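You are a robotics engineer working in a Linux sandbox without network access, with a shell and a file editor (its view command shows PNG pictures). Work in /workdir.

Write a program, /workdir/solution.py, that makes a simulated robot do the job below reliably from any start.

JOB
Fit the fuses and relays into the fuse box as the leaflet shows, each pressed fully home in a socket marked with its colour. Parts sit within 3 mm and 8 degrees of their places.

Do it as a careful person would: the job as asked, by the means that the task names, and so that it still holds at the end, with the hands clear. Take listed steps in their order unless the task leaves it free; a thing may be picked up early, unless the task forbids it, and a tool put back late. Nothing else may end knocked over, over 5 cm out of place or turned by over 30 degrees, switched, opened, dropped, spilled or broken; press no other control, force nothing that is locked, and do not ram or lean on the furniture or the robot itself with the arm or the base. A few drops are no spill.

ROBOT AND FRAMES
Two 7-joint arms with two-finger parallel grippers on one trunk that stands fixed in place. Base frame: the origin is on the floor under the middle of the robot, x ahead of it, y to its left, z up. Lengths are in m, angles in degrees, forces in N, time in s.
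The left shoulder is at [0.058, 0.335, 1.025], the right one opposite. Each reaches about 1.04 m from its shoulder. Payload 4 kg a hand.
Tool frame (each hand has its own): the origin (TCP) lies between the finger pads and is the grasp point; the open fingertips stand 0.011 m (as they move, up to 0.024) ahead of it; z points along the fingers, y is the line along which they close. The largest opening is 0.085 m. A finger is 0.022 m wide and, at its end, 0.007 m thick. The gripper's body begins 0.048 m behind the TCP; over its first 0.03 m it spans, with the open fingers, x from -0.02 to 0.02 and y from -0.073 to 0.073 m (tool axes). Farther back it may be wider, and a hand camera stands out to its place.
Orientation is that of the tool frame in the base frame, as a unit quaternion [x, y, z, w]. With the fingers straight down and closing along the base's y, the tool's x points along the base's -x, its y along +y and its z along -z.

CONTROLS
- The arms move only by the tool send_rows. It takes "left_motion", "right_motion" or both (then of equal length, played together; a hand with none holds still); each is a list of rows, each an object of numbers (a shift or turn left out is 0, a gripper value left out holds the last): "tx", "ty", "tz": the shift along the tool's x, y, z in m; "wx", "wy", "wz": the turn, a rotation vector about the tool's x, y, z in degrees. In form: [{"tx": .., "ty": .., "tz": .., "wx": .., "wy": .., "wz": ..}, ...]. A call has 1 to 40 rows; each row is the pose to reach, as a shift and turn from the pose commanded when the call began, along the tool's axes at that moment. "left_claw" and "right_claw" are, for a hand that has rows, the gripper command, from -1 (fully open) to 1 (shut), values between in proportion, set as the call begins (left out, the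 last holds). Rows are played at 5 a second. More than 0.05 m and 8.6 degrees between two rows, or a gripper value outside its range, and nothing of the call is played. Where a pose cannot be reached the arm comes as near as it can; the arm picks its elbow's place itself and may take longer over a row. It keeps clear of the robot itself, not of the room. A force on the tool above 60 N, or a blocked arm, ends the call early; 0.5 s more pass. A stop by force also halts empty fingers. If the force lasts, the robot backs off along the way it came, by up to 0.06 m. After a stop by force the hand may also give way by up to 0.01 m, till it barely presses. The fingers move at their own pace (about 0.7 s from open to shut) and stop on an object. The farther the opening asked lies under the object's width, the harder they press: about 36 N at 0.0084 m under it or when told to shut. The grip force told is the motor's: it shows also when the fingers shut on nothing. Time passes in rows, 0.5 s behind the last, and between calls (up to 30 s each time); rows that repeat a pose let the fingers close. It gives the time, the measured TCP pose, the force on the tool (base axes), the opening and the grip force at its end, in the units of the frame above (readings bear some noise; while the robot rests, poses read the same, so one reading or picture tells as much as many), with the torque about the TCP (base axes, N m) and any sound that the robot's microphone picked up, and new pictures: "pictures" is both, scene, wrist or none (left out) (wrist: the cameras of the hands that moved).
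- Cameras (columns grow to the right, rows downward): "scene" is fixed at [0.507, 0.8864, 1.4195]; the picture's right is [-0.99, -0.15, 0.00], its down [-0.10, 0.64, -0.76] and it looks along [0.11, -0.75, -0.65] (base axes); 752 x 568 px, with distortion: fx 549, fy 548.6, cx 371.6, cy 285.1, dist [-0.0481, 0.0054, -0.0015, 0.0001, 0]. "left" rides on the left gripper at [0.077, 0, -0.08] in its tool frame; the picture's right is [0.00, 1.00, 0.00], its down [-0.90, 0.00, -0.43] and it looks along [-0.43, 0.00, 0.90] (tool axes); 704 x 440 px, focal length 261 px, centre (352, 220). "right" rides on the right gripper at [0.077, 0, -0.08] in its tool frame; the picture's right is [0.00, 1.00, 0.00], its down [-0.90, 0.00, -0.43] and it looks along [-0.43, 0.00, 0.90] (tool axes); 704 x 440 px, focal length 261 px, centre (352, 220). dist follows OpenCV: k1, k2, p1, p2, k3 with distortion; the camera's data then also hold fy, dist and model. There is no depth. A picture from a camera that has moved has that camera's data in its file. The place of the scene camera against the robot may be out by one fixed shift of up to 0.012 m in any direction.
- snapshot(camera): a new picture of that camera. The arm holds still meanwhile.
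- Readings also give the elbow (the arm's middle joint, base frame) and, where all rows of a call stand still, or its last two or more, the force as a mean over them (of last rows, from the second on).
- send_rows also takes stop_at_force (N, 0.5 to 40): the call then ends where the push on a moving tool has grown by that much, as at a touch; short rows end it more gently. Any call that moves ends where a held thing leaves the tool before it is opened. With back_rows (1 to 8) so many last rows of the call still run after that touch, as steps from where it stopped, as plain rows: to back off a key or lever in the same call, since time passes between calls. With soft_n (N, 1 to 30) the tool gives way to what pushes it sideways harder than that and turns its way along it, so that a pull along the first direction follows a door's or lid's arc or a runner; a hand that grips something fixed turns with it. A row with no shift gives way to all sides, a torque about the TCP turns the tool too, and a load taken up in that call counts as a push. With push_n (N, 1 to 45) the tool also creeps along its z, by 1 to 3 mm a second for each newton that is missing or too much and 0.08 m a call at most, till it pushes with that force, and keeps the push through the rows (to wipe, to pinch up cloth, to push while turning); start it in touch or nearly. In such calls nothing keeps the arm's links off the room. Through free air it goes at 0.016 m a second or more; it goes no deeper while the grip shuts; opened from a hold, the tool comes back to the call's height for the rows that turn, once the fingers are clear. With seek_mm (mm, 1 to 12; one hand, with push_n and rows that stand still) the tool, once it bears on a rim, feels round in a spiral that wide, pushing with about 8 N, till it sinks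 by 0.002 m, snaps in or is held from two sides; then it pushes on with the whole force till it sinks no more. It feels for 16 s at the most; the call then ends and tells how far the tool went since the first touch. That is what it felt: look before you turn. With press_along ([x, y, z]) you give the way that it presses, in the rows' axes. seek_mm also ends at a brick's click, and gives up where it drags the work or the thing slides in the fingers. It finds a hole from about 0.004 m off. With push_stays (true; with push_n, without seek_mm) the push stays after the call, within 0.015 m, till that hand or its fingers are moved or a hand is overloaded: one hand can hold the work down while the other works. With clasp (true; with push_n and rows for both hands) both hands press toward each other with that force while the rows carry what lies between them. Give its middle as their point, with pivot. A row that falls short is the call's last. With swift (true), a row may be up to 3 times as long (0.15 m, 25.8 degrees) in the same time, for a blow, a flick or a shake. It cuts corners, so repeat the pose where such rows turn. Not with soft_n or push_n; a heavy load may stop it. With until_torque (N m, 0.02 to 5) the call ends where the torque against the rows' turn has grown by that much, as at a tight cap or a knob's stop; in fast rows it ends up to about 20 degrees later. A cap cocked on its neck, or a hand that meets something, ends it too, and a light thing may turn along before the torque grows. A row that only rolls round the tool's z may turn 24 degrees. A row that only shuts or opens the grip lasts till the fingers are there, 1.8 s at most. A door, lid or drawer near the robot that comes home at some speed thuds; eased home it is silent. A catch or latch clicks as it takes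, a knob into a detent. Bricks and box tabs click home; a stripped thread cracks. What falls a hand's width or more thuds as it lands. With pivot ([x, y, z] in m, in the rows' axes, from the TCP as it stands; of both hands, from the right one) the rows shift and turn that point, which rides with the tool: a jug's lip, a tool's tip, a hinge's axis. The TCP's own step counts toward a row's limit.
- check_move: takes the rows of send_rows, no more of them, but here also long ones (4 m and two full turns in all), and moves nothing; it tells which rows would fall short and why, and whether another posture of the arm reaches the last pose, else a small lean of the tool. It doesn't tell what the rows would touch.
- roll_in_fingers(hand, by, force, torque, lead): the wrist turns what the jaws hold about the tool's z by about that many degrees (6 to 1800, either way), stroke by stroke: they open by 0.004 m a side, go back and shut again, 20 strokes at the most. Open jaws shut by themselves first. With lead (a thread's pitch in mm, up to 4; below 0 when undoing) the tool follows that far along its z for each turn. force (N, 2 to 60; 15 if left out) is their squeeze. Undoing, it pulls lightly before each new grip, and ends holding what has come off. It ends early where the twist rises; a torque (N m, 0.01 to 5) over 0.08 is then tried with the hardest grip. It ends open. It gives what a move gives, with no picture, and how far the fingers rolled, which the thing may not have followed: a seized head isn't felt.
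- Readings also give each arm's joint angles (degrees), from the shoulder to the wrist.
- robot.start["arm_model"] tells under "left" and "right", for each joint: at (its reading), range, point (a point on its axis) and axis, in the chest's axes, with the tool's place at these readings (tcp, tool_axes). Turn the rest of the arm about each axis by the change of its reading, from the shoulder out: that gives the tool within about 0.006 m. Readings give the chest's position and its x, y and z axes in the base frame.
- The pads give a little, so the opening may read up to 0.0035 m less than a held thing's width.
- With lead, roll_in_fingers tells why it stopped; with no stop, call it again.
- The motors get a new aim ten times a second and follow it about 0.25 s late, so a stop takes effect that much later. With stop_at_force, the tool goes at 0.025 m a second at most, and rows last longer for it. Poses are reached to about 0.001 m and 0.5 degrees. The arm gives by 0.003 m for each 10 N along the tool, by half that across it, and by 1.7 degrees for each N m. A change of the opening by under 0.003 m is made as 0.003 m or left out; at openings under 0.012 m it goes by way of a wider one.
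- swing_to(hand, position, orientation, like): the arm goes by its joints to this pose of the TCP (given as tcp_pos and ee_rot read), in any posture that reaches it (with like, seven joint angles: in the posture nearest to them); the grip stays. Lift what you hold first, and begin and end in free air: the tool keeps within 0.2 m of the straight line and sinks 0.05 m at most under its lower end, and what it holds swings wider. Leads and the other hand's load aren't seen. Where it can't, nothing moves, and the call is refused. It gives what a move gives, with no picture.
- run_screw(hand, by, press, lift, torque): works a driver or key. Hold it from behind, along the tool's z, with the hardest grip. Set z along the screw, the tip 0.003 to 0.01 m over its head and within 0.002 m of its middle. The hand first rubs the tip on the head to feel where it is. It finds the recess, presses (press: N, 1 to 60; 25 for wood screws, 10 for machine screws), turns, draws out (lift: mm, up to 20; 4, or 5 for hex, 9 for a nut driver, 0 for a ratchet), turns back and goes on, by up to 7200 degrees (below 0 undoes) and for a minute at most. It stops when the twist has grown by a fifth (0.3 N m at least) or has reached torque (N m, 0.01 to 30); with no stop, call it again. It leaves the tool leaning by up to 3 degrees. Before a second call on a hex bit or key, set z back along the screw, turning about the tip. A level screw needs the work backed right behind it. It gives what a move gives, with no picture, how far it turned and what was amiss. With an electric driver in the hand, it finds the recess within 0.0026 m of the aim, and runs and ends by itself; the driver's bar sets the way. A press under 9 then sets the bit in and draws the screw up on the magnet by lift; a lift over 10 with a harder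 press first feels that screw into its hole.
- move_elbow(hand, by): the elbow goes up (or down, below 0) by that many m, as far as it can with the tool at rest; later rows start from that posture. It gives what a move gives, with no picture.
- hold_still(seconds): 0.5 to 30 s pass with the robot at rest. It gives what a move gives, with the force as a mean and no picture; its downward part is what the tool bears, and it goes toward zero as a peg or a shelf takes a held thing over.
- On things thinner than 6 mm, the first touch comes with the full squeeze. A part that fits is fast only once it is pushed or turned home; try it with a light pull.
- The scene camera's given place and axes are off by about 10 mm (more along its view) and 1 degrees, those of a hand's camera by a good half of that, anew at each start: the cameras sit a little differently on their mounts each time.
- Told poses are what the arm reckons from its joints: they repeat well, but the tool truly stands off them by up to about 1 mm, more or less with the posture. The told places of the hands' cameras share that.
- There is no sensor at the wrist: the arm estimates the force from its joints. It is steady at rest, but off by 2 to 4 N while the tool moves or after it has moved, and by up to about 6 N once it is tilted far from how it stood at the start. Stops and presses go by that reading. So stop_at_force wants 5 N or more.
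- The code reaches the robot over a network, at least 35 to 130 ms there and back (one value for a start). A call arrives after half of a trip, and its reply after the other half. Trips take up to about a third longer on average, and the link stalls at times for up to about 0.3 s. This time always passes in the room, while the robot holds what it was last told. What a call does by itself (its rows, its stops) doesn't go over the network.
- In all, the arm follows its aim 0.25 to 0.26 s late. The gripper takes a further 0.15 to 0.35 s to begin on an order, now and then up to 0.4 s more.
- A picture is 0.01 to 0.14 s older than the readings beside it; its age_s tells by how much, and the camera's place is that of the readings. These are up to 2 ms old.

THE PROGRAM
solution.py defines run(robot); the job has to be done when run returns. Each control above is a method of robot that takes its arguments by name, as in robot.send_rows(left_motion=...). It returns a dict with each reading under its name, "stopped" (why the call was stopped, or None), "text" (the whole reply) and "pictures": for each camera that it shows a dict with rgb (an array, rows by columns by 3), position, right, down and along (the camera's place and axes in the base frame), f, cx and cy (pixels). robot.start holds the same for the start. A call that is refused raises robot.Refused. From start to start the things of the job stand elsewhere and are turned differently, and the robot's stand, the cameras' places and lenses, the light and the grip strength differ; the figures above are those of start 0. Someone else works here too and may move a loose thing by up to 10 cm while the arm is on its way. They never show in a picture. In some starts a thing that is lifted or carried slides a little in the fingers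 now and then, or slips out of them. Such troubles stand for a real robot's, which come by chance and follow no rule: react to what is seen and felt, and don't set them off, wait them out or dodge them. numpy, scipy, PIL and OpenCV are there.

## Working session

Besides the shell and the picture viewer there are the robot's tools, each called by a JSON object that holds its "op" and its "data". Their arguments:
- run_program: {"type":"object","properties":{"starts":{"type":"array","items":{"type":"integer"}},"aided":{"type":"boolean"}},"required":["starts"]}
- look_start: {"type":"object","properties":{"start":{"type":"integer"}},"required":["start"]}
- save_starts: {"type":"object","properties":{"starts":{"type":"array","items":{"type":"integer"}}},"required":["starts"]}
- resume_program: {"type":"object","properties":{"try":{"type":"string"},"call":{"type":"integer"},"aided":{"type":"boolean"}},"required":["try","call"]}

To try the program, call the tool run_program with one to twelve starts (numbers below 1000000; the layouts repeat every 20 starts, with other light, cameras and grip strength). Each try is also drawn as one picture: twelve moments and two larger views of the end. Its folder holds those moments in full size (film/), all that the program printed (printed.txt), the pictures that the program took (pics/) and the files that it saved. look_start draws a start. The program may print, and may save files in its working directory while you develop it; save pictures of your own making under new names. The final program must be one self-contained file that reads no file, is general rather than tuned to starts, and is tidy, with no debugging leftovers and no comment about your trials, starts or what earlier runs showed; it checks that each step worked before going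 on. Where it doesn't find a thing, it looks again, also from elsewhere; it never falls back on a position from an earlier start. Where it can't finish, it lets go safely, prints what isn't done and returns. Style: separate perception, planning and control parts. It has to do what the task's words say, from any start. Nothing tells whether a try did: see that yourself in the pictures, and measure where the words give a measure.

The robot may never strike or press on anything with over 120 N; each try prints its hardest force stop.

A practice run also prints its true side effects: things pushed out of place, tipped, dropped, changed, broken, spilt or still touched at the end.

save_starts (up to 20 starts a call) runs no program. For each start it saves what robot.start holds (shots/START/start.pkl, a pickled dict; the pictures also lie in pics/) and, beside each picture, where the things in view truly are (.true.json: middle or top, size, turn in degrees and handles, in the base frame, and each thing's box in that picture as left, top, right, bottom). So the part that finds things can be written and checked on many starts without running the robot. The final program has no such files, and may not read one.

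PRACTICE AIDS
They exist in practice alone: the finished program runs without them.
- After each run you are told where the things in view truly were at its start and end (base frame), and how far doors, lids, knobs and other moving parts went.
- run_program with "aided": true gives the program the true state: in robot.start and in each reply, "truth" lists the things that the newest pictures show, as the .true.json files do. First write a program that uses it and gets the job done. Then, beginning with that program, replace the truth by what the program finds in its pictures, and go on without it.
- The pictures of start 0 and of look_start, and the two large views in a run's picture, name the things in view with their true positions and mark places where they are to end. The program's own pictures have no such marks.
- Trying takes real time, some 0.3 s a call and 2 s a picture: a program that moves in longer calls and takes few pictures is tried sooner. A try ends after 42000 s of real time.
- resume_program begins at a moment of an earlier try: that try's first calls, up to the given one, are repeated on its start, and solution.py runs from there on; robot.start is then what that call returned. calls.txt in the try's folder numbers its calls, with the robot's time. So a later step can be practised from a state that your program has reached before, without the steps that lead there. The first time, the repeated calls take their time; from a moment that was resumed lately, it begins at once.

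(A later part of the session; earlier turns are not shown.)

```bash
cd /workdir && cat dev/src/d_kin.py dev/debug.py dev/cam.py dev/ba.py dev/g0.py dev/mont.py
```

```text
# ======================================================================================
# Planning: reach, clearance, grasps
# ======================================================================================

class Chain:
    """Kinematics of one arm, from the robot's own arm model."""

    SEEDS = np.radians([[0, 40, swivel, 75, 0, 55, roll] for swivel in (-25, 20) for roll in (-110, 0, 120)])

    def __init__(self, start, hand):
        model = start["arm_model"][hand]
        chest = pose(np.array(start["chest axes"]).T, start["chest position"])
        self.zero = np.radians(model["at"])
        self.low, self.high = np.radians(model["range"]).T + np.radians([[7], [-7]])
        self.low[3] += np.radians(8)
        self.points = apply(chest, np.array(model["point"]))
        self.axes = unit(np.array(model["axis"]) @ chest[:3, :3].T)
        self.tool = chest @ pose(turn(turn_of(np.array(model["tool_axes"]).T)), model["tcp"])
        self.cross = np.cross(np.eye(3), self.axes[:, None])

    def forward(self, joints):
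        """Tool poses, joint places and joint axes for rows of joint angles."""
        count = len(joints)
        angles = (joints - self.zero)[..., None, None]
        steps = np.eye(3) + np.sin(angles) * self.cross + (1 - np.cos(angles)) * (self.cross @ self.cross)
        rot, shift = np.tile(np.eye(3), (count, 1, 1)), np.zeros((count, 3))
        points, axes = np.empty((count, 7, 3)), np.empty((count, 7, 3))
        for i in range(7):
            points[:, i], axes[:, i] = rot @ self.points[i] + shift, rot @ self.axes[i]
            rot = rot @ steps[:, i]
            shift = points[:, i] - rot @ self.points[i]
        return pose(rot, shift) @ self.tool, points, axes

    def jacobian(self, joints):
        tools, points, axes = self.forward(joints)
        return tools, np.concatenate([np.cross(axes, tools[:, None, :3, 3] - points), axes], 2).transpose(0, 2, 1)

    def strain(self, joints):
        """Each joint's angle as a share of its range, from -1 to 1."""
        return (2 * joints - self.low - self.high) / (self.high - self.low)

    def solve(self, goals, joints, rounds=30, easing=0.15):
        """Damped least squares from the given joints; returns the joints and what is left of the error."""
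        scale = np.array([1, 1, 1, 0.3, 0.3, 0.3])
        for left in range(rounds, -1, -1):
            tools, jac = self.jacobian(joints)
            miss = scale * np.concatenate([goals[:, :3, 3] - tools[:, :3, 3],
                                           turn_of(goals[:, :3, :3] @ tools[:, :3, :3].transpose(0, 2, 1))], 1)
            size = np.linalg.norm(miss, axis=1)
            if not left:
                return joints, size
            jac, strain = jac * scale[:, None], self.strain(joints)
            free = (jac * np.clip(1 - strain ** 6, 0.02, 1)[:, None]).transpose(0, 2, 1)
            ease = -easing * (left > 4) * (strain ** 3 + 0.3 * strain * [0, 0, 1, 0, 1, 0, 0])
            miss = miss * np.minimum(1, 0.12 / (size + 1e-9))[:, None] - (jac @ ease[..., None])[..., 0]
            step = (free @ np.linalg.solve(jac @ free + 1e-4 * np.eye(6), miss[..., None]))[..., 0] + ease
            step *= np.minimum(1, 0.5 / (np.abs(step).max(1, keepdims=True) + 1e-9))
            joints = np.clip(joints + step, self.low, self.high)

    def postures(self, goals):
        """The easiest posture for each goal and its cost, which is infinite out of reach."""
        goals, seeds = goals.reshape(-1, 4, 4), len(self.SEEDS)
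        joints, miss = self.solve(np.repeat(goals, seeds, 0), np.tile(self.SEEDS, (len(goals), 1)))
        cost = np.where(miss < MM, (self.strain(joints) ** 4).sum(1), np.inf).reshape(-1, seeds)
        best = cost.argmin(1)
        return joints.reshape(-1, seeds, 7)[np.arange(len(goals)), best], cost.min(1)

    def follow(self, path, joints):
        """The postures along a path from the given one, and the largest miss on the way."""
        trail, worst = [], 0.0
        for goal in path:
            joints, miss = self.solve(goal[None], np.atleast_2d(joints), rounds=6, easing=0.1)
            trail.append(joints[0])
            worst = max(worst, miss[0])
        return np.array(trail), worst

    def spheres(self, joints):
        """Middles and radii of spheres that enclose the arm and its hand, for rows of joint angles."""
        tools, points, _ = self.forward(joints)
        share = np.linspace(0, 1, 6)[:, None]
        limbs = [points[:, None, a] * (1 - share) + points[:, None, b] * share for a, b in ((1, 3), (3, 5))]
        hand = MM * np.array([[0, 0, 5, 30], [0, 38, -15, 28], [0, -38, -15, 28], [0, 40, -60, 36], [0, -40, -60, 36],
                              [72, 0, -98, 30], [-30, 0, -100, 36], [0, 0, -110, 42], [50, 22, -150, 38],
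                              [50, -22, -150, 38], [0, 0, -160, 45], [0, 0, -210, 50], [0, 0, -260, 55]])
        return np.concatenate(limbs + [apply(tools, hand[:, :3])], 1), np.r_[np.full(12, 0.06), hand[:, 3]]


def arms_apart(chain, joints, other_chain, other_joints):
    """The gap between one arm in each of several postures and the other arm."""
    (mine, my_radii), (theirs, their_radii) = chain.spheres(joints), other_chain.spheres(other_joints[None])
    apart = np.linalg.norm(mine[:, :, None] - theirs[:, None], axis=-1) - my_radii[:, None] - their_radii
    return apart.min((1, 2))


def eased(count):
    """Shares of a way for count rows, with a slow end."""
    steps = np.r_[np.ones(max(count - 2, 0)), [0.7, 0.3][-min(count, 2):]]
    return np.cumsum(steps) / steps.sum()


def straight_path(start, goal, step=0.045, extra_roll=0.0, pivot=(0, 0, 0)):
    """Poses from start to goal. The pivot (tool frame) goes straight; the tool tips over and rolls on the way."""
    z0, z1 = start[:3, 2], goal[:3, 2]
    tip = unit(np.cross(z0, z1)) * np.arctan2(np.linalg.norm(np.cross(z0, z1)), z0 @ z1)
    roll = turn_of((turn(tip) @ start[:3, :3]).T @ goal[:3, :3])[2] + extra_roll
    begin, end = apply(np.array([start, goal]), np.array([pivot], float))[:, 0]
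    angle = np.hypot(np.linalg.norm(tip), roll)
    rows = max((np.linalg.norm(end - begin) + angle * np.linalg.norm(pivot)) / step, np.degrees(angle) / 8.2)
    share = eased(int(np.ceil(rows)) + 1)[:, None]
    rot = turn(share * tip) @ start[:3, :3] @ turn(share * roll * UP)
    return pose(rot, begin + share * (end - begin) - rot @ pivot)


def looking_at(target, axes, distance):
    """The tool pose with the given axes whose camera looks at target from that distance."""
    camera = axes @ CAMERA_IN_TOOL[:3, :3]
    return pose(axes, target - camera[..., 2] * distance - axes @ CAMERA_IN_TOOL[:3, 3])


# ---- development wrapper
import pickle as _pk, time as _tm, traceback as _tb
_LOG = []
def dbg(tag, **kw): _LOG.append(dict(tag=tag, n=len([l for l in _LOG if 'call' in l]), **kw))
class _Spy:
    def __init__(s, robot):
        s._r = robot; s.start = robot.start; s.Refused = robot.Refused; s._keep('start', {}, robot.start)
    def _keep(s, name, kw, r):
        c = {k: v for k, v in r.items() if k != 'pictures'}
        c['pictures'] = {k: {a: (b if a != 'rgb' else None) for a, b in p.items()} for k, p in r.get('pictures', {}).items()}
        _LOG.append(dict(call=name, args=kw, reply=c, cpu=_tm.process_time(), wall=_tm.time()))
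    def __getattr__(s, name):
        def f(**kw):
            r = getattr(s._r, name)(**kw); s._keep(name, kw, r); return r
        return f
_run = run
def run(robot):
    try: _run(_Spy(robot))
    except Exception: print(_tb.format_exc())
    finally: _pk.dump(_LOG, open('log.pkl', 'wb'))
import numpy as np, cv2, pickle
from scipy.spatial.transform import Rotation as Rot
class Cam:
    def __init__(s,pic,delta=None):
        s.rgb=pic['rgb']; s.f=pic['f']; s.c=np.array([pic['cx'],pic['cy']])
        s.p0=np.array(pic['position'],float); s.R0=Rot.from_matrix(np.column_stack([pic['right'],pic['down'],pic['along']])).as_matrix()
        s.set(np.zeros(6) if delta is None else delta)
    def set(s,d):
        s.p=s.p0+s.R0@d[:3]; s.R=s.R0@Rot.from_rotvec(d[3:]).as_matrix()
    def proj(s,P):
        Q=(P-s.p)@s.R; return Q[...,:2]/Q[...,2:]*s.f+s.c-0.5
    def back(s,uv,z):
        d=np.concatenate([(np.asarray(uv,float)+0.5-s.c)/s.f,np.ones(np.shape(uv)[:-1]+(1,))],-1)@s.R.T
        return s.p+d*((z-s.p[2])/d[...,2:])
    def rect(s,x0,x1,y0,y1,z,res):
        X,Y=np.meshgrid(np.arange(x1,x0,-res),np.arange(y1,y0,-res),indexing='ij')
        uv=s.proj(np.stack([X,Y,np.full_like(X,z)],-1)).astype(np.float32)
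        return cv2.remap(s.rgb,uv[...,0],uv[...,1],cv2.INTER_CUBIC)
import sys; sys.path.insert(0,'/workdir/dev')
from cam import *
from scipy.optimize import least_squares
from scipy.ndimage import map_coordinates
FM=np.zeros((440,704),np.uint8)
cv2.fillPoly(FM,[np.array([[236,275],[270,275],[274,320],[238,400],[220,440],[40,440],[100,375],[170,355],[200,335]]),np.array([[704-236,275],[704-270,275],[704-274,320],[704-238,400],[704-220,440],[704-40,440],[704-100,375],[704-170,355],[704-200,335]])],1)
FM=cv2.dilate(FM,np.ones((7,7)))
def rect_pts(cx,cy,hx,hy,z,n=4):
    t=np.linspace(-0.7,0.7,n); P=[];T=[];N=[]
    for s in (1,-1):
        P+=[(cx+s*hx,cy+u*hy,z) for u in t]; T+=[(0,1,0)]*n; N+=[(s,0,0)]*n
        P+=[(cx+u*hx,cy+s*hy,z) for u in t]; T+=[(1,0,0)]*n; N+=[(0,s,0)]*n
    return np.array(P),np.array(T,float),np.array(N,float)
def measure(v,P,T,N,rng,thr=8):
    uv=v.proj(P); t=v.proj(P+1e-4*T)-uv; t/=np.linalg.norm(t,axis=1,keepdims=True); n=np.stack([-t[:,1],t[:,0]],1)
    n*=np.sign(((v.proj(P+1e-4*N)-uv)*n).sum(1))[:,None]
    s=np.arange(-rng-0.5,rng+0.51,0.25)
    prof=0
    for o in (-1,0,1):
        S=uv[:,None]+s[None,:,None]*n[:,None]+o*t[:,None]
        prof=prof+map_coordinates(v.g,[S[...,1],S[...,0]],order=3,prefilter=False,mode='nearest')/3
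    g=prof[:,:-4]-prof[:,4:]; ss=s[2:-2]
    i=np.clip((g*np.exp(-0.5*(ss/rng)**2)).argmax(1),1,len(ss)-2); k=np.arange(len(P))
    a,b,c=g[k,i-1],g[k,i],g[k,i+1]; off=ss[i]+0.25*np.clip(0.5*(a-c)/np.minimum(a-2*b+c,-1e-6),-1,1)
    ok=(b>thr)&(uv[:,0]>5)&(uv[:,0]<698)&(uv[:,1]>5)&(uv[:,1]<434)&(((P-v.p)@v.R)[:,2]>0.03)
    iu=np.clip(uv,0,[703,439]).astype(int); ok&=FM[iu[:,1],iu[:,0]]==0
    return ok,uv+off[:,None]*n,n
import sys; sys.path.insert(0,'/workdir/dev')
from ba import *
np.set_printoptions(suppress=True,linewidth=150)
L=pickle.load(open('/workdir/runs/003_start0/log.pkl','rb'))
x,poses=pickle.load(open('/workdir/dev/ba0.pkl','rb'))
O=x[12:15]; RB=Rot.from_rotvec([0,0,x[15]]).as_matrix()
V=[];k=0
for l in L:
    v=Cam(l['pic'],x[6*(l['hand']=='right'):][:6]); v.tag=l['tag']; v.log=l
    if l['tag']=='box': v.p,v.R=poses[k]; k+=1
    v.pw,v.Rw=v.p,v.R
    v.p=RB.T@(v.p-O); v.R=RB.T@v.R
    v.g=cv2.GaussianBlur(v.rgb.astype(np.float32).max(2),(0,0),0.5); V.append(v)
def fit(fn,p0,views,rngs=(4,3,2,1.5),thr=6):
    p=np.array(p0,float)
    for rng in rngs:
        M=[measure(v,*fn(p/1e3),rng,thr) for v in views]
        def res(p):
            P=fn(p/1e3)[0]; return np.concatenate([((v.proj(P[ok])-uv[ok])*n[ok]).sum(1) for v,(ok,uv,n) in zip(views,M)])
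        s=least_squares(res,p,loss='cauchy',f_scale=0.3); p=s.x
    return p.round(2),round(np.median(np.abs(s.fun)),2),len(s.fun)
def cat(l): return [np.concatenate(a) for a in zip(*l)]
import sys,cv2,numpy as np
out=sys.argv[1]; cols=int(sys.argv[2]); sc=float(sys.argv[3]); ims=[]
for f in sys.argv[4:]:
    crop=None
    if '@' in f: f,c=f.split('@'); crop=list(map(int,c.split(',')))
    im=cv2.imread(f)
    if crop: im=im[crop[1]:crop[3],crop[0]:crop[2]]
    im=cv2.resize(im,None,fx=sc,fy=sc,interpolation=cv2.INTER_CUBIC if sc>=1 else cv2.INTER_AREA)
    cv2.putText(im,f.split('/')[-1][:-4],(3,14),0,0.45,(0,255,255),1); ims.append(im)
h=max(i.shape[0] for i in ims); w=max(i.shape[1] for i in ims)
ims=[cv2.copyMakeBorder(i,0,h-i.shape[0],0,w-i.shape[1],0) for i in ims]
while len(ims)%cols: ims.append(np.zeros_like(ims[0]))
cv2.imwrite(out,np.vstack([np.hstack(ims[i:i+cols]) for i in range(0,len(ims),cols)]))
```

View /workdir/start0/pics/000_scene.png

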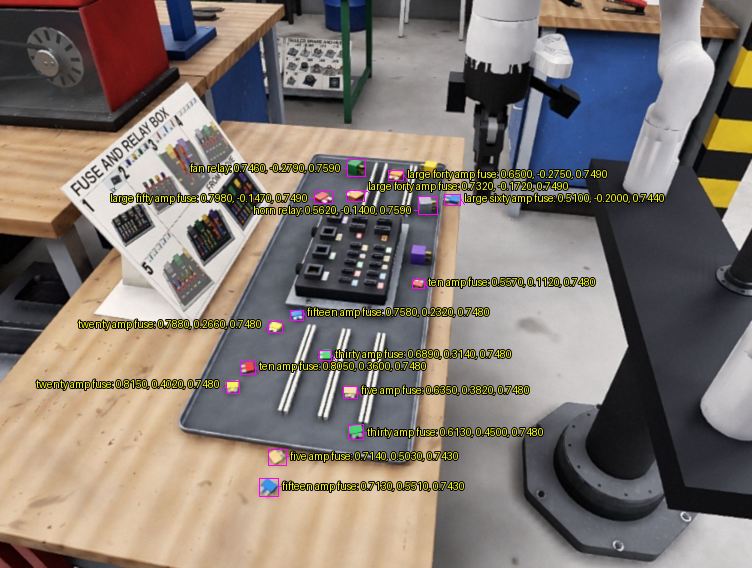

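```bash
cd /workdir && ls runs/003_start0/pics | head -120 | tr '\n' ' '; cat runs/003_start0/calls.txt | head -20; cat solution.py
```

```text
000_left.json 000_left.png 000_right.json 000_right.png 000_scene.json 000_scene.png 005_left.json 005_left.png 007_left.json 007_left.png 010_left.json 010_left.png 012_left.json 012_left.png 015_left.json 015_left.png 017_left.json 017_left.png 025_left.json 025_left.png 028_left.json 028_left.png 034_left.json 034_left.png 037_left.json 037_left.png 041_left.json 041_left.png 044_left.json 044_left.png 047_left.json 047_left.png 054_left.json 054_left.png 060_left.json 060_left.png 066_left.json 066_left.png 069_left.json 069_left.png 073_left.json 073_left.png 076_left.json 076_left.png 079_left.json 079_left.png 086_left.json 086_left.png 092_left.json 092_left.png 098_left.json 098_left.png 106_right.json 106_right.png 109_right.json 109_right.png 111_right.json 111_right.png 113_right.json 113_right.png 115_right.json 115_right.png 118_right.json 118_right.png 125_right.json 125_right.png 128_right.json 128_right.png 134_right.json 134_right.png 137_right.json 137_right.png 140_right.json 140_right.png 143_right.json 143_right.png 146_right.json 146_right.png 152_right.json 152_right.png 158_right.json 158_right.png 164_right.json 164_right.png 167_right.json 167_right.png 170_right.json 170_right.png 173_right.json 173_right.png 176_right.json 176_right.png 182_right.json 182_right.png 188_right.json 188_right.png 194_right.json 194_right.png 208_left.json 208_left.png 210_left.json 210_left.png 217_left.json 217_left.png 219_left.json 219_left.png 1 2.4 s send_rows
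2 4.9 s send_rows
3 7.0 s send_rows
4 7.2 s snapshot
5 9.6 s send_rows
6 9.8 s snapshot
7 12.4 s send_rows
8 12.6 s snapshot
9 14.9 s send_rows
10 15.0 s snapshot
11 17.5 s send_rows
12 17.6 s snapshot
13 20.1 s send_rows
14 20.3 s snapshot
15 21.9 s send_rows
16 22.1 s check_move
17 23.0 s send_rows
18 29.1 s swing_to
19 30.3 s send_rows
20 30.5 s snapshot
import numpy as np
from scipy.spatial.transform import Rotation as Rot
def unit(v):
    v=np.asarray(v,float); return v/np.linalg.norm(v,axis=-1,keepdims=True)
def skew(v):
    return np.array([[0,-v[2],v[1]],[v[2],0,-v[0]],[-v[1],v[0],0.]])
class Chain:
    def __init__(s,start,hand):
        m=start['arm_model'][hand]; c=np.array(start['chest position']); A=np.array(start['chest axes']).T
        s.q0=np.radians(m['at']); s.lo,s.hi=np.radians(m['range']).T
        s.pt=np.array(m['point'])@A.T+c; s.ax=unit(np.array(m['axis'])@A.T)
        s.tcp=A@np.array(m['tcp'])+c; s.R0=Rot.from_matrix(A@np.array(m['tool_axes']).T).as_matrix()
        s.K=np.array([skew(a) for a in s.ax]); s.K2=s.K@s.K
    def fk(s,q):
        q=np.atleast_2d(q); n=len(q); d=q-s.q0
        R=np.tile(np.eye(3),(n,1,1)); t=np.zeros((n,3)); P=np.empty((n,7,3)); A=np.empty((n,7,3))
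        for i in range(7):
            P[:,i]=R@s.pt[i]+t; A[:,i]=R@s.ax[i]
            R=R@(np.eye(3)+np.sin(d[:,i])[:,None,None]*s.K[i]+(1-np.cos(d[:,i]))[:,None,None]*s.K2[i])
            t=P[:,i]-R@s.pt[i]
        return R@s.tcp+t,R@s.R0,P,A
    def solve(s,p,R,q,iters=40,margin=np.radians(6),pull=0.15):
        q=np.array(np.atleast_2d(q)); lo=s.lo+margin; hi=s.hi-margin; lo[3]=max(lo[3],np.radians(14))
        mid=(lo+hi)/2; half=(hi-lo)/2
        for it in range(iters+1):
            tp,tR,P,A=s.fk(q)
            e=np.concatenate([p-tp,0.3*Rot.from_matrix(R@tR.transpose(0,2,1)).as_rotvec()],1)
            err=np.linalg.norm(e,axis=1)
            if it==iters: break
            J=np.concatenate([np.cross(A,tp[:,None]-P),0.3*A],2).transpose(0,2,1)
            u=(q-mid)/half; w=np.clip(1-u**6,0.02,1)
            JW=J*w[:,None,:]
            G=JW@J.transpose(0,2,1)+1e-4*np.eye(6)
            bias=-pull*(u**3+0.3*u*np.array([0,0,1,0,1,0,0]))*(it<iters-6)
            e=e*np.minimum(1,0.12/np.maximum(err,1e-9))[:,None]-(J@bias[...,None])[...,0]
            dq=(JW.transpose(0,2,1)@np.linalg.solve(G,e[...,None]))[...,0]+bias
            dq*=np.minimum(1,0.5/np.maximum(np.abs(dq).max(1),1e-9))[:,None]
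            q=np.clip(q+dq,lo,hi)
        return q,err
    def best(s,p,R):
        side=np.sign(s.pt[0,1])
        seeds=np.radians([[-10*0,35,a,80,0,65,b] for a in (-30,20) for b in (-120,0,120)])
        q,err=s.solve(np.tile(p,(len(seeds),1)),np.tile(R,(len(seeds),1,1)),seeds)
        u=(q-(s.lo+s.hi)/2)/((s.hi-s.lo)/2)
        c=(u**4).sum(1)+1000*err
        i=np.argmin(c); return q[i],err[i]
import numpy as np, pickle
from scipy.spatial.transform import Rotation as Rot
CAM_P=np.array([0.077,0,-0.08])
CAM_R=np.array([[0,1,0],[-0.903,0,-0.4296],[-0.4296,0,0.903]]).T
def tool(head,tilt,top=True):
    h=np.radians(head); t=np.radians(tilt)
    z=np.array([np.cos(h)*np.sin(t),np.sin(h)*np.sin(t),-np.cos(t)]); x=np.array([np.cos(h)*np.cos(t),np.sin(h)*np.cos(t),np.sin(t)])*(1 if top else -1)
    return np.column_stack([x,np.cross(z,x),z])
LOG=[]
class Arm:
    def __init__(s,robot,hand):
        s.robot=robot; s.hand=hand; s.take(robot.start); s.p=s.mp.copy(); s.R=s.mR.copy(); s.chain=Chain(robot.start,hand)
    def take(s,r):
        s.last=r; s.mp=np.array(r[s.hand+'_tcp_pos']); s.mR=Rot.from_quat(r[s.hand+'_ee_rot']).as_matrix(); s.q=np.radians(r[s.hand+'_joint angles'])
    def rows(s,p,R,step=0.04,turn=8.0,nmin=1):
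        d=s.R.T@(np.asarray(p)-s.p); w=Rot.from_matrix(s.R.T@R).as_rotvec(degrees=True)
        n=int(max(nmin,np.ceil(np.linalg.norm(d)/step),np.ceil(np.linalg.norm(w)/turn)))
        return [dict(zip(('tx','ty','tz','wx','wy','wz'),map(float,np.r_[d,w]*(i+1)/n))) for i in range(n)]
    def go(s,p,R=None,claw=None,step=0.04,turn=8.0,hold=0,**kw):
        R=s.R if R is None else R
        rows=s.rows(p,R,step,turn); rows+= [rows[-1]]*hold
        if claw is not None: kw[s.hand+'_claw']=claw
        r=s.robot.send_rows(**{s.hand+'_motion':rows},**kw); s.take(r)
        s.p=np.array(p,float); s.R=R
        if r['stopped'] or np.linalg.norm(s.mp-s.p)>0.004:
            print('STOP',r['stopped'],s.mp,s.p); s.p=s.mp.copy(); s.R=s.mR.copy()
        return r
    def swing(s,p,R):
        q,e=s.chain.best(np.array(p),R)
        if e>1e-3: print('no ik',p); return False
        try: r=s.robot.swing_to(hand=s.hand,position=list(map(float,p)),orientation=list(map(float,Rot.from_matrix(R).as_quat())),like=list(map(float,np.degrees(q))))
        except s.robot.Refused as ex: print('refused',ex); return False
        s.take(r); s.p=np.array(p,float); s.R=R; return True
    def reach(s,p,R,high=0.93):
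        p=np.array(p,float)
        q,e=s.chain.best(p,R)
        if e>1e-3: print('no ik',p); return False
        c=s.robot.check_move(**{s.hand+'_motion':s.rows(p,R)})
        if not LOG or len(LOG)<3: print(c)
        if np.abs(q-s.q).max()>1.2:
            s.go(np.r_[s.p[:2],max(high,s.p[2])])
            if not s.swing(np.r_[p[:2],max(high,p[2])],R): return False
        s.go(p,R,hold=2); return True
    def snap(s,tag='',camera=None):
        r=s.robot.snapshot(camera=camera or s.hand)
        LOG.append(dict(tag=tag,hand=s.hand,cam=camera or s.hand,pic=r['pictures'][camera or s.hand],read={k:v for k,v in s.last.items() if k not in('pictures','text')},p=s.p.copy(),R=s.R.copy()))
    def look(s,target,R,dist,tag=''):
        p=np.asarray(target)-(R@CAM_R)[:,2]*dist-R@CAM_P
        if s.reach(p,R): s.snap(tag)
def save(): pickle.dump(LOG,open('log.pkl','wb'))
O=np.array([0.6875,0.0699,0.784]); RB=Rot.from_rotvec([0,0,-0.0023]).as_matrix()
def claw(w): return float(np.clip(1-2*w/0.0853,-1,1))
def show(A,tag):
    r=A.last; h=A.hand
    print(tag,'t',r['clock'],'err',((A.mp-A.p)*1e3).round(1),'z',A.mp[2].round(4),'F',r[h+'_wrist_force'],'open',r[h+'_opening'],r[h+'_grasp_force'],[l for l in r['text'].split('\n') if not l.startswith(('left_','right_','chest','clock','left joints','right joints'))], r['stopped'] or '')
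def go(A,p,R=None,tag='',**kw):
    R=A.R if R is None else R
    p=np.array(p,float); rows=A.rows(p,R,kw.pop('step',0.04)); rows+=[rows[-1]]*kw.pop('hold',1)
    if 'claw' in kw: kw[A.hand+'_claw']=kw.pop('claw')
    r=A.robot.send_rows(**{A.hand+'_motion':rows},**kw); A.take(r); A.p=p; A.R=R
    if tag: show(A,tag)
def resync(A):
    A.p=A.mp.copy(); go(A,A.p+[0,0,0.03],tag='resync'); A.p=A.mp.copy()
def fit(A,B,c,yaw,floor,Ab,An,width,length,socket,head,depth,obs,alpha=27,off=(0,0,0)):
    b=np.array([np.cos(np.radians(yaw)),np.sin(np.radians(yaw)),0]); n=np.array([0,0,1.])
    c=np.array([c[0],c[1],floor]); R=tool(yaw,90-alpha)
    corner=np.array([c[0],c[1],0])+Ab*b+An*n
    p=corner-R@[-0.011,0,0.0244]
    A.reach(p+[0,0,0.05],R); go(A,A.p,claw=claw(width+0.012),hold=4)
    go(A,p,step=0.015,tag='down'); go(A,p,claw=1,hold=5,tag='shut'); A.snap('shut')
    tipT=R.T@(c+b*length/2-p)
    go(A,p+[0,0,0.10],tag='lift')
    R2=RB@tool(head,alpha,False); S=O+RB@socket
    p2=S-R2@tipT+off
    go(A,p2+[0,0,0.07],R2,tag='over'); go(A,p2+[0,0,0.010],tag='hover'); A.snap('hover')
    B.look(S,obs,0.21,'obs')
    go(A,p2+[0,0,0.001],step=0.003,tag='near'); print('rim z',p2[2])
    dn=list(map(float,R2.T@[0,0,-1]))
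    for f in (5,10,15,20,30):
        go(A,A.p,hold=9,push_n=f,press_along=dn,tag='push %d'%f)
    B.snap('in'); A.snap('in')
    go(A,A.p,claw=claw(width+0.008),hold=5,tag='open')
    resync(A); B.snap('released')
    R3=RB@tool(head,5,False); top=S+[0,0,length-depth]; p3=top-R3@[0,0,0.0243]
    go(A,p3+[0,0,0.03],R3,claw=1); go(A,p3+[0,0,0.006],tag='above'); print('seat z',p3[2])
    for f in (5,15,30,45):
        go(A,A.p,hold=9,push_n=f,tag='press %d'%f)
    resync(A); go(A,p3+[0,0,0.06]); B.snap('pressed')
def run(robot):
    L=Arm(robot,'left'); R=Arm(robot,'right')
    R.go([0.45,-0.30,1.0])
    p=O+[0.02,0.06,0.0243]
    L.reach(p+[0,0,0.05],tool(-45,10,False)); go(L,p+[0,0,0.02],claw=1,hold=5); go(L,p+[0,0,0.002],tag='above')
    for d in (0,2,4,8,12,16,20,12,4,0,-4): go(L,p-[0,0,d/1e3],step=0.002,hold=3,tag='depth %d'%d)
    go(L,p+[0,0,0.08],tag='up')
    fit(L,R,[0.805,0.360],27,0.7475,-0.0012,0.7452,0.019,0.019,[-0.0043,0.074,0.0077],-90,0.0067,tool(70,60),off=(0.0003,-0.0003,0))
    L.go(L.p+[-0.05,0.15,0.05])
    fit(R,L,[0.732,-0.172],-31,0.7495,-0.004,0.7455,0.028,0.034,[0.0019,-0.0862,0.0134],90,0.0127,tool(-70,60),alpha=32)
    save()
```

```bash
cd /workdir && python3 dev/mont.py /tmp/m.png 2 1 runs/003_start0/pics/025_left.png runs/003_start0/pics/037_left.png runs/003_start0/pics/073_left.png runs/003_start0/pics/173_right.png runs/003_start0/pics/176_right.png runs/003_start0/pics/079_left.png
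```

```text
(no output)
```

View /tmp/m.png

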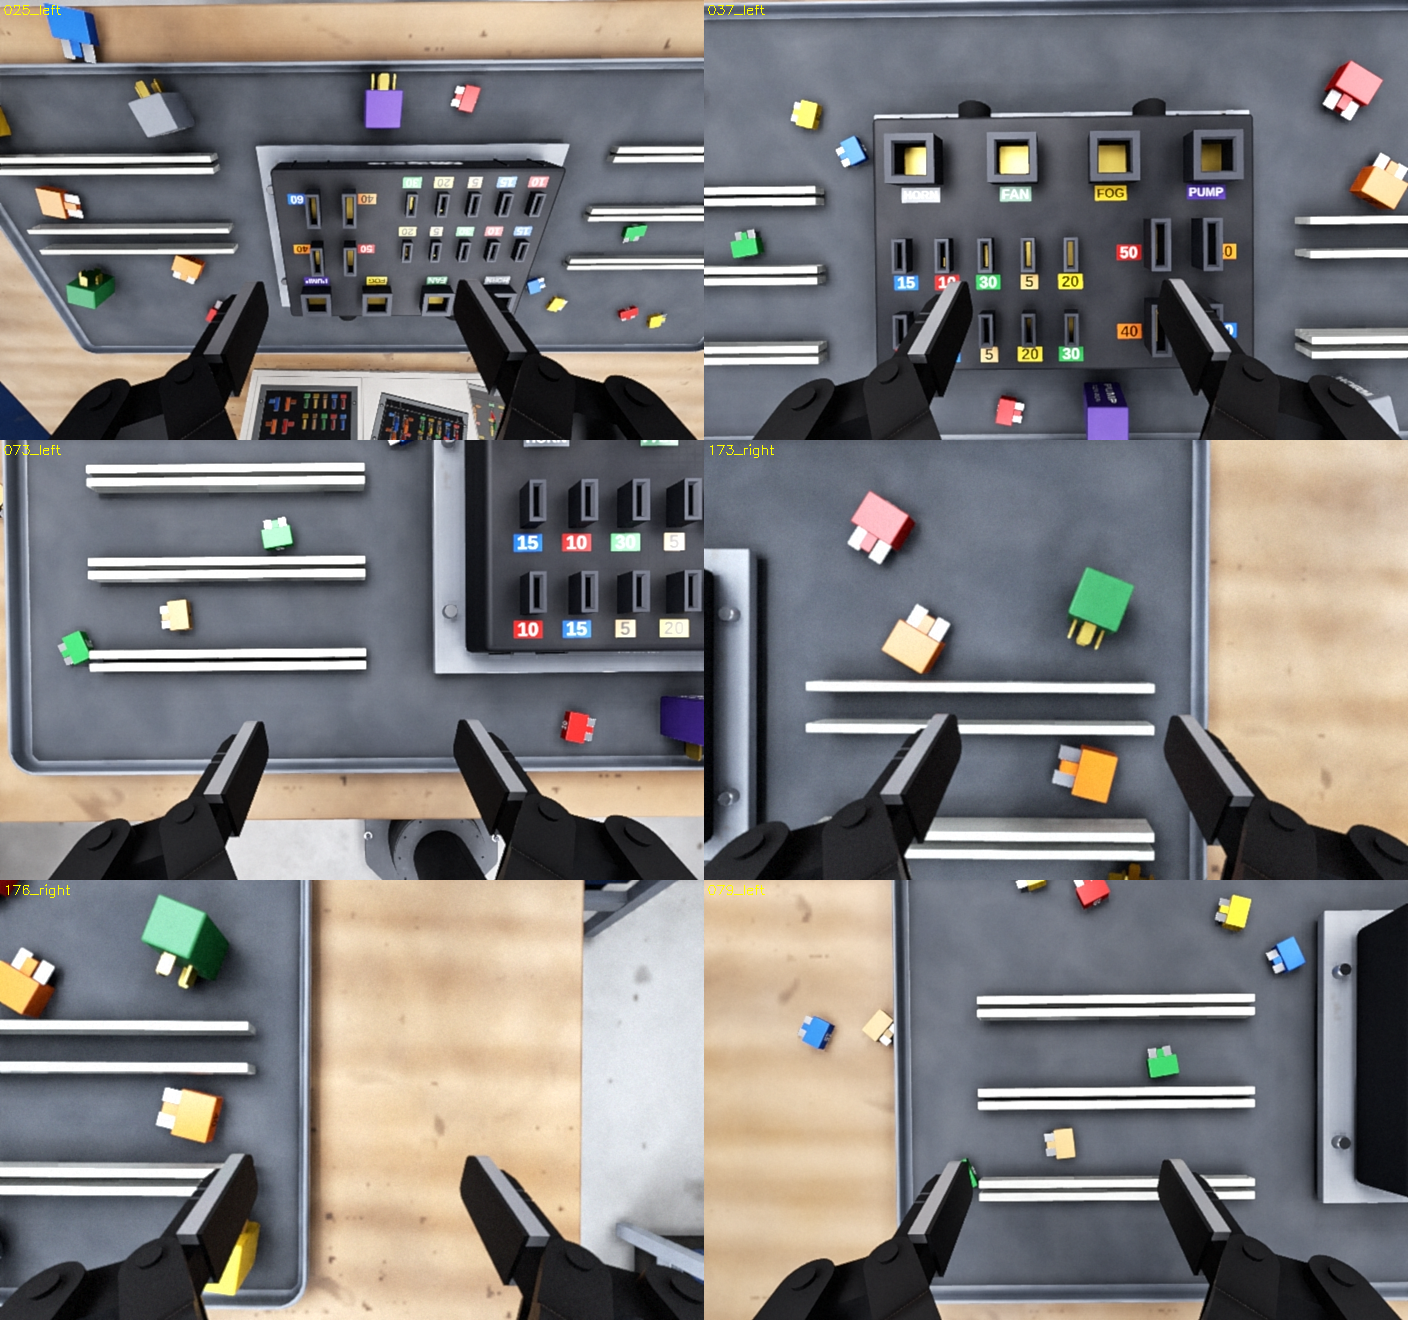

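```bash
cd /workdir && python3 - <<'E'
import pickle,numpy as np
s=pickle.load(open('shots/0/start.pkl','rb'))
print(s.keys()); print(s['arm_model']['left']['range'], s['arm_model']['right']['range'])
print({k:v for k,v in s['pictures']['left'].items() if k!='rgb'})
print(s['text'][:1500])
for i in range(20):
    s=pickle.load(open(f'shots/{i}/start.pkl','rb'))
    print(i,s['left_tcp_pos'],s['right_tcp_pos'],s['chest position'],s['pictures']['left']['f'],s['pictures']['right']['f'],s['pictures']['left']['rgb'].shape, np.round(s['left_joint angles']))
E
ls runs/005_start0; cat runs/005_start0/printed.txt | head -60
```

```text
dict_keys(['stopped', 'text', 'clock', 'left_tcp_pos', 'left_ee_rot', 'left_wrist_force', 'left_moment', 'left_opening', 'left_grasp_force', 'left_joint angles', 'left_elbow', 'right_tcp_pos', 'right_ee_rot', 'right_wrist_force', 'right_moment', 'right_opening', 'right_grasp_force', 'right_joint angles', 'right_elbow', 'chest position', 'chest axes', 'pictures', 'arm_model'])
[[-175.0, 175.0], [-126.0, 126.0], [-175.0, 175.0], [2.0, 145.0], [-175.0, 175.0], [-117.0, 117.0], [-175.0, 175.0]] [[-175.0, 175.0], [-126.0, 126.0], [-175.0, 175.0], [2.0, 145.0], [-175.0, 175.0], [-117.0, 117.0], [-175.0, 175.0]]
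{'position': array([0.4023, 0.2554, 1.1474]), 'right': array([5.0e-04, 1.0e+00, 3.9e-03]), 'down': array([ 0.904 , -0.0021,  0.4274]), 'along': array([ 0.4274,  0.0034, -0.904 ]), 'f': 261.1, 'cx': 352.0, 'cy': 220.0, 'age_s': 0.04}
clock: 0.0
left_tcp_pos: [0.4782, 0.2562, 1.0682]
left_ee_rot: [0.0, 1.0, 0.001, -0.001]
left_wrist_force: [0.0, 0.0, 0.0]
left_moment: [0.0, 0.0, 0.0]
left_opening: 0.0853
left_grasp_force: 0.1
left_joint angles: [-22.2, 22.1, -47.6, 82.4, 16.3, 82.7, 154.7]
left_elbow: [0.2001, 0.3949, 1.4161]
right_tcp_pos: [0.4376, -0.1413, 1.0939]
right_ee_rot: [0.0, 1.0, 0.0, 0.0]
right_wrist_force: [0.0, 0.0, 0.0]
right_moment: [0.0, 0.0, 0.0]
right_opening: 0.0853
right_grasp_force: 0.0
right_joint angles: [0.3, 18.7, -37.5, 79.1, 11.3, 85.9, 142.8]
right_elbow: [0.191, -0.3359, 1.4249]
chest position: [-0.0003, -0.0001, 1.0247]
chest axes: [[1.0, 0.0, 0.0], [0.0, 1.0, 0.0], [0.0, 0.0, 1.0]]
0 [0.4782, 0.2562, 1.0682] [0.4376, -0.1413, 1.0939] [-0.0003, -0.0001, 1.0247] 261.1 261.1 (440, 704, 3) [-22.  22. -48.  82.  16.  83. 155.]
1 [0.5037, 0.2055, 1.0395] [0.4847, -0.2459, 1.0623] [0.0001, -0.0001, 1.0247] 261.1 261.1 (440, 704, 3) [ -7.  25. -36.  80.  15.  79. 151.]
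2 [0.4942, 0.2272, 1.0607] [0.4407, -0.1323, 1.0435] [-0.0001, -0.0001, 1.0247] 261.1 261.1 (440, 704, 3) [-25.  32. -66.  79.  29.  87. 141.]
3 [0.2907, 0.5918, 1.1006] [0.5172, -0.1669, 1.0391] [-0.0001, -0.0, 1.0247] 261.1 261.1 (440, 704, 3) [ -46.    5.    3.   91.   -0.   84. -131.]
4 [0.3147, 0.5679, 1.0667] [0.3088, -0.573, 1.0696] [-0.0001, -0.0002, 1.0248] 261.1 261.1 (440, 704, 3) [ -39.    6.    5.   97.   -0.   78. -136.]
5 [0.4726, 0.4123, 1.0257] [0.3743, -0.0379, 1.0304] [0.0, -0.0001, 1.0249] 261.1 261.1 (440, 704, 3) [  30.   23.   60.   92.  -20.   77. -147.]
6 [0.467, 0.2776, 1.0375] [0.5302, -0.12, 1.0042] [0.0, 0.0001, 1.025] 261.1 261.1 (440, 704, 3) [-36.  28. -66.  89.  26.  80. 147.]
7 [0.4763, 0.2613, 1.0075] [0.4858, -0.2442, 1.0055] [-0.0002, 0.0002, 1.0248] 261.1 261.1 (440, 704, 3) [ -9.  20. -26.  92.   9.  70. 162.]
8 [0.4444, 0.3128, 1.0895] [0.4747, -0.5621, 1.0516] [0.0001, -0.0001, 1.0248] 261.1 261.1 (440, 704, 3) [  58.   20.   79.   89.  -20.   87. -159.]
9 [0.4545, 0.2977, 1.0959] [0.5311, -0.1157, 1.0016] [-0.0002, 0.0002, 1.0248] 261.1 261.1 (440, 704, 3) [-34.  18. -54.  83.  15.  86. 161.]
10 [0.4138, 0.2001, 1.0819] [0.4398, -0.1343, 1.0625] [-0.0001, 0.0, 1.0248] 261.1 261.1 (440, 704, 3) [ -4.  11. -29.  89.   5.  81. 154.]
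11 [0.4685, 0.4168, 1.0521] [0.5263, -0.1345, 1.0032] [0.0002, -0.0, 1.0248] 261.1 261.1 (440, 704, 3) [  36.   27.   74.   89.  -26.   84. -141.]
12 [0.4962, 0.3579, 1.0904] [0.3735, -0.0444, 1.1017] [0.0001, -0.0001, 1.0248] 261.1 261.1 (440, 704, 3) [  38.   25.   66.   79.  -23.   90. -154.]
13 [0.4271, 0.1704, 1.0851] [0.4855, -0.2445, 1.0597] [-0.0, 0.0, 1.0248] 261.1 261.1 (440, 704, 3) [ -4.  16. -37.  84.   9.  83. 147.]
14 [0.4897, 0.2362, 1.0246] [0.442, -0.1253, 1.0947] [0.0001, -0.0, 1.0248] 261.1 261.1 (440, 704, 3) [ -9.  22. -30.  86.  12.  75. 157.]
15 [0.4809, 0.5479, 1.0143] [0.3762, 0.0052, 1.032] [0.0, -0.0, 1.0246] 261.1 261.1 (440, 704, 3) [  -5.   26.   36.   83.  -15.   76. -139.]
16 [0.5038, 0.3727, 1.0292] [0.4355, -0.1479, 1.0583] [-0.0001, 0.0001, 1.0247] 261.1 261.1 (440, 704, 3) [-48.  44. -85.  84.  44.  91. 146.]
17 [0.4994, 0.2147, 1.0256] [0.5226, -0.1486, 1.0277] [-0.0, -0.0002, 1.0247] 261.1 261.1 (440, 704, 3) [-16.  28. -49.  83.  22.  78. 146.]
18 [0.4993, 0.2148, 1.0153] [0.5107, -0.1858, 1.0352] [0.0, -0.0002, 1.0247] 261.1 261.1 (440, 704, 3) [-25.  38. -70.  84.  36.  83. 134.]
19 [0.4361, 0.1453, 1.0742] [0.4839, -0.2477, 1.0671] [0.0001, 0.0, 1.0248] 261.1 261.1 (440, 704, 3) [ -0.  19. -37.  83.  11.  82. 143.]
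calls.txt
film
film.png
log.pkl
pics
printed.txt
solution.py
{'stopped': None, 'text': 'left hand would fall short: row 9 (row 9: joint 7 at its end (1 is at the shoulder); short by 0.003 m and 0.0 degrees; another posture of the arm reaches the last pose)', 'left hand would fall short': 'row 9 (row 9: joint 7 at its end (1 is at the shoulder); short by 0.003 m and 0.0 degrees; another posture of the arm reaches the last pose)', 'pictures': {}}
above t 23.6 err [-0.1  0.4  0.5] z 0.8108 F [0.8, 0.6, -0.1] open 0.0 27.8 [] 
depth 0 t 25.3 err [-0.2  0.6  0.3] z 0.8086 F [0.5, 0.8, 0.7] open 0.0 27.9 [] 
depth 2 t 26.9 err [-0.2  0.5  2.3] z 0.8086 F [-0.7, 1.1, 3.6] open 0.0 25.7 [] 
depth 4 t 28.6 err [-0.1  0.5  4.3] z 0.8086 F [-2.2, 2.5, 6.6] open 0.0 26.3 [] 
depth 8 t 30.4 err [-0.1  0.5  8.3] z 0.8086 F [-4.0, 2.1, 11.6] open 0.0 25.4 [] 
depth 12 t 32.3 err [-0.1  0.5 12.3] z 0.8086 F [-6.2, 2.8, 16.9] open 0.0 26.4 [] 
depth 16 t 34.2 err [-0.1  0.5 16.3] z 0.8086 F [-8.6, 3.4, 22.3] open 0.0 26.0 [] 
depth 20 t 36.0 err [-0.1  0.5 20.3] z 0.8086 F [-10.7, 4.0, 27.7] open 0.0 26.0 [] 
depth 12 t 38.3 err [ 0.   0.5 12.3] z 0.8086 F [-6.2, 2.8, 17.0] open 0.0 25.9 [] 
depth 4 t 40.6 err [0.  0.5 4.3] z 0.8086 F [-1.7, 1.4, 6.2] open 0.0 25.9 [] 
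depth 0 t 42.4 err [0.  0.5 0.3] z 0.8086 F [0.5, 0.9, 0.7] open 0.0 28.6 [] 
depth -4 t 44.3 err [0.1 0.1 0.2] z 0.8125 F [0.7, 1.0, 0.7] open 0.0 27.8 [] 
up t 45.5 err [ 0.3 -0.1  0.4] z 0.8887 F [-0.3, 1.2, -0.3] open 0.0 28.3 [] 
{'stopped': None, 'text': 'every row is in reach', 'every row is in reach': '', 'pictures': {}}
down t 62.1 err [ 0.1  0.4 -0.3] z 0.7658 F [1.0, 1.1, 0.3] open 0.0309 0.1 [] 
shut t 64.5 err [ 0.1  0.4 -0.3] z 0.7658 F [1.0, 1.2, 0.2] open 0.019 36.3 [] 
lift t 66.1 err [-0.3  0.4  0.2] z 0.8663 F [2.1, -0.2, 0.3] open 0.019 35.9 [] 
over t 69.8 err [-0.2 -0.7 -0.2] z 0.8889 F [0.4, 1.2, -0.8] open 0.019 35.6 [] 
hover t 71.1 err [-0.1  0.3 -0.3] z 0.8288 F [-1.2, 0.2, -1.3] open 0.019 35.6 [] 
{'stopped': None, 'text': 'every row is in reach', 'every row is in reach': '', 'pictures': {}}
near t 82.0 err [-0.1 -0.3 -0.2] z 0.8199 F [0.3, 0.4, -0.8] open 0.019 36.1 [] 
rim z 0.8191466636930612
push 5 t 84.6 err [ 0.4 -0.5 -3.3] z 0.8168 F [-1.6, 0.2, 5.0] open 0.019 35.2 [] 
push 10 t 87.3 err [ 0.6 -0.3 -3.8] z 0.8163 F [-3.2, 1.2, 9.9] open 0.019 35.4 [] 
push 15 t 90.0 err [ 0.9 -0.2 -5.5] z 0.8146 F [-3.0, 2.4, 14.4] open 0.019 36.2 [] 
push 20 t 92.6 err [ 1.5 -0.5 -9.1] z 0.811 F [-4.6, 2.4, 20.9] open 0.019 35.2 ['heard: snap'] 
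push 30 t 95.3 err [ 1.4 -0.5 -9.4] z 0.8107 F [-6.9, 4.1, 30.2] open 0.019 36.2 [] 
open t 98.7 err [ 1.4 -0.5 -9.4] z 0.8107 F [0.3, 0.2, -0.1] open 0.0269 0.0 [] 
resync t 99.8 err [ -1.3   0.1 -20.8] z 0.8199 F [0.3, 0.6, -1.7] open 0.0269 0.0 [] 
above t 102.4 err [-0.6  0.3  0.7] z 0.8349 F [-1.1, 1.1, -0.7] open 0.0 29.0 [] 
seat z 0.8282075311636294
press 5 t 105.1 err [-0.1 -0.3 -6.4] z 0.8278 F [-0.6, 1.0, 4.7] open 0.0 25.3 [] 
press 15 t 107.8 err [-0.1 -0.5 -6.6] z 0.8276 F [-4.9, 3.5, 14.6] open 0.0 25.9 [] 
press 30 t 110.4 err [-0.1 -0.6 -6.9] z 0.8273 F [-10.7, 6.9, 28.8] open 0.0 25.8 [] 
press 45 t 113.2 err [-0.2 -0.5 -7.4] z 0.8268 F [-14.4, 9.3, 44.3] open 0.0 26.1 [] 
resync t 114.2 err [  0.3  -0.9 -29. ] z 0.8278 F [-0.3, 3.8, 5.6] open 0.0 25.9 [] 
down t 134.0 err [0.9 0.2 4.7] z 0.7725 F [0.2, 0.2, 8.7] open 0.0405 0.8 [] 
shut t 136.3 err [ 0.4 -1.3  3. ] z 0.7708 F [0.0, 0.0, 5.9] open 0.0279 35.8 [] 
lift t 137.9 err [-0.2  0.2 -0.3] z 0.8675 F [-0.5, 0.3, -1.5] open 0.0279 35.6 [] 
over t 141.5 err [ 0.4 -0.  -0.2] z 0.9031 F [-1.5, -0.6, 0.4] open 0.0279 36.1 [] 
hover t 142.8 err [ 0.2 -0.1  0.1] z 0.8434 F [-1.2, -1.6, 0.2] open 0.0279 35.7 [] 
near t 156.2 err [ 0.  -0.  -0.5] z 0.8338 F [-1.3, -1.9, 1.7] open 0.0279 35.4 [] 
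rim z 0.8332632616396515
push 5 t 158.8 err [ 0.9 -0.9 -4.3] z 0.83 F [-0.2, -3.9, 4.4] open 0.0279 36.2 [] 
push 10 t 161.5 err [ 1.  -1.2 -8.3] z 0.826 F [-2.4, -4.9, 9.7] open 0.0279 36.0 [] 
push 15 t 164.1 err [ 1.2 -1.5 -9.2] z 0.8251 F [-4.2, -6.0, 14.8] open 0.0279 36.3 [] 
push 20 t 166.8 err [  1.5  -1.7 -10.4] z 0.8239 F [-6.3, -7.0, 19.4] open 0.0279 35.7 [] 
push 30 t 169.4 err [  1.3  -1.6 -15. ] z 0.8193 F [-10.5, -10.4, 29.2] open 0.0279 35.6 ['heard: snap'] 
open t 172.7 err [  1.3  -1.8 -15. ] z 0.8193 F [-1.4, -2.1, 0.0] open 0.036 0.1 [] 
resync t 173.7 err [ -1.5   2.2 -22.5] z 0.8268 F [-1.3, -1.9, 0.8] open 0.036 0.0 [] 
above t 176.5 err [-0.2 -0.2 -0. ] z 0.8489 F [-1.3, -0.7, 0.6] open 0.0 28.6 [] 
seat z 0.8429075311636294
press 5 t 179.2 err [ 0.5  0.2 -5.6] z 0.8433 F [-1.8, -0.8, 4.6] open 0.0 26.0 [] 
press 15 t 181.9 err [ 0.5  0.3 -5.8] z 0.8431 F [-3.9, -2.2, 14.0] open 0.0 25.9 [] 
press 30 t 184.5 err [ 0.4  0.7 -6. ] z 0.8429 F [-12.0, -7.5, 29.4] open 0.0 25.7 [] 
press 45 t 187.2 err [ 0.3  0.6 -6.2] z 0.8427 F [-18.3, -11.0, 44.3] open 0.0 26.4 [] 
resync t 188.3 err [  0.4   0.5 -29.5] z 0.8432 F [-0.7, -2.4, 7.4] open 0.0 25.9 [] 
```

{"op": "save_starts", "data": {"starts": [1020,2041,3062,40083]}}

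```text
shots/1020: start.pkl, pics/000_scene.true.json, pics/000_right.true.json, pics/000_left.true.json
shots/2041: start.pkl, pics/000_scene.true.json, pics/000_right.true.json, pics/000_left.true.json
shots/3062: start.pkl, pics/000_scene.true.json, pics/000_right.true.json, pics/000_left.true.json
shots/40083: start.pkl, pics/000_scene.true.json, pics/000_right.true.json, pics/000_left.true.json
```

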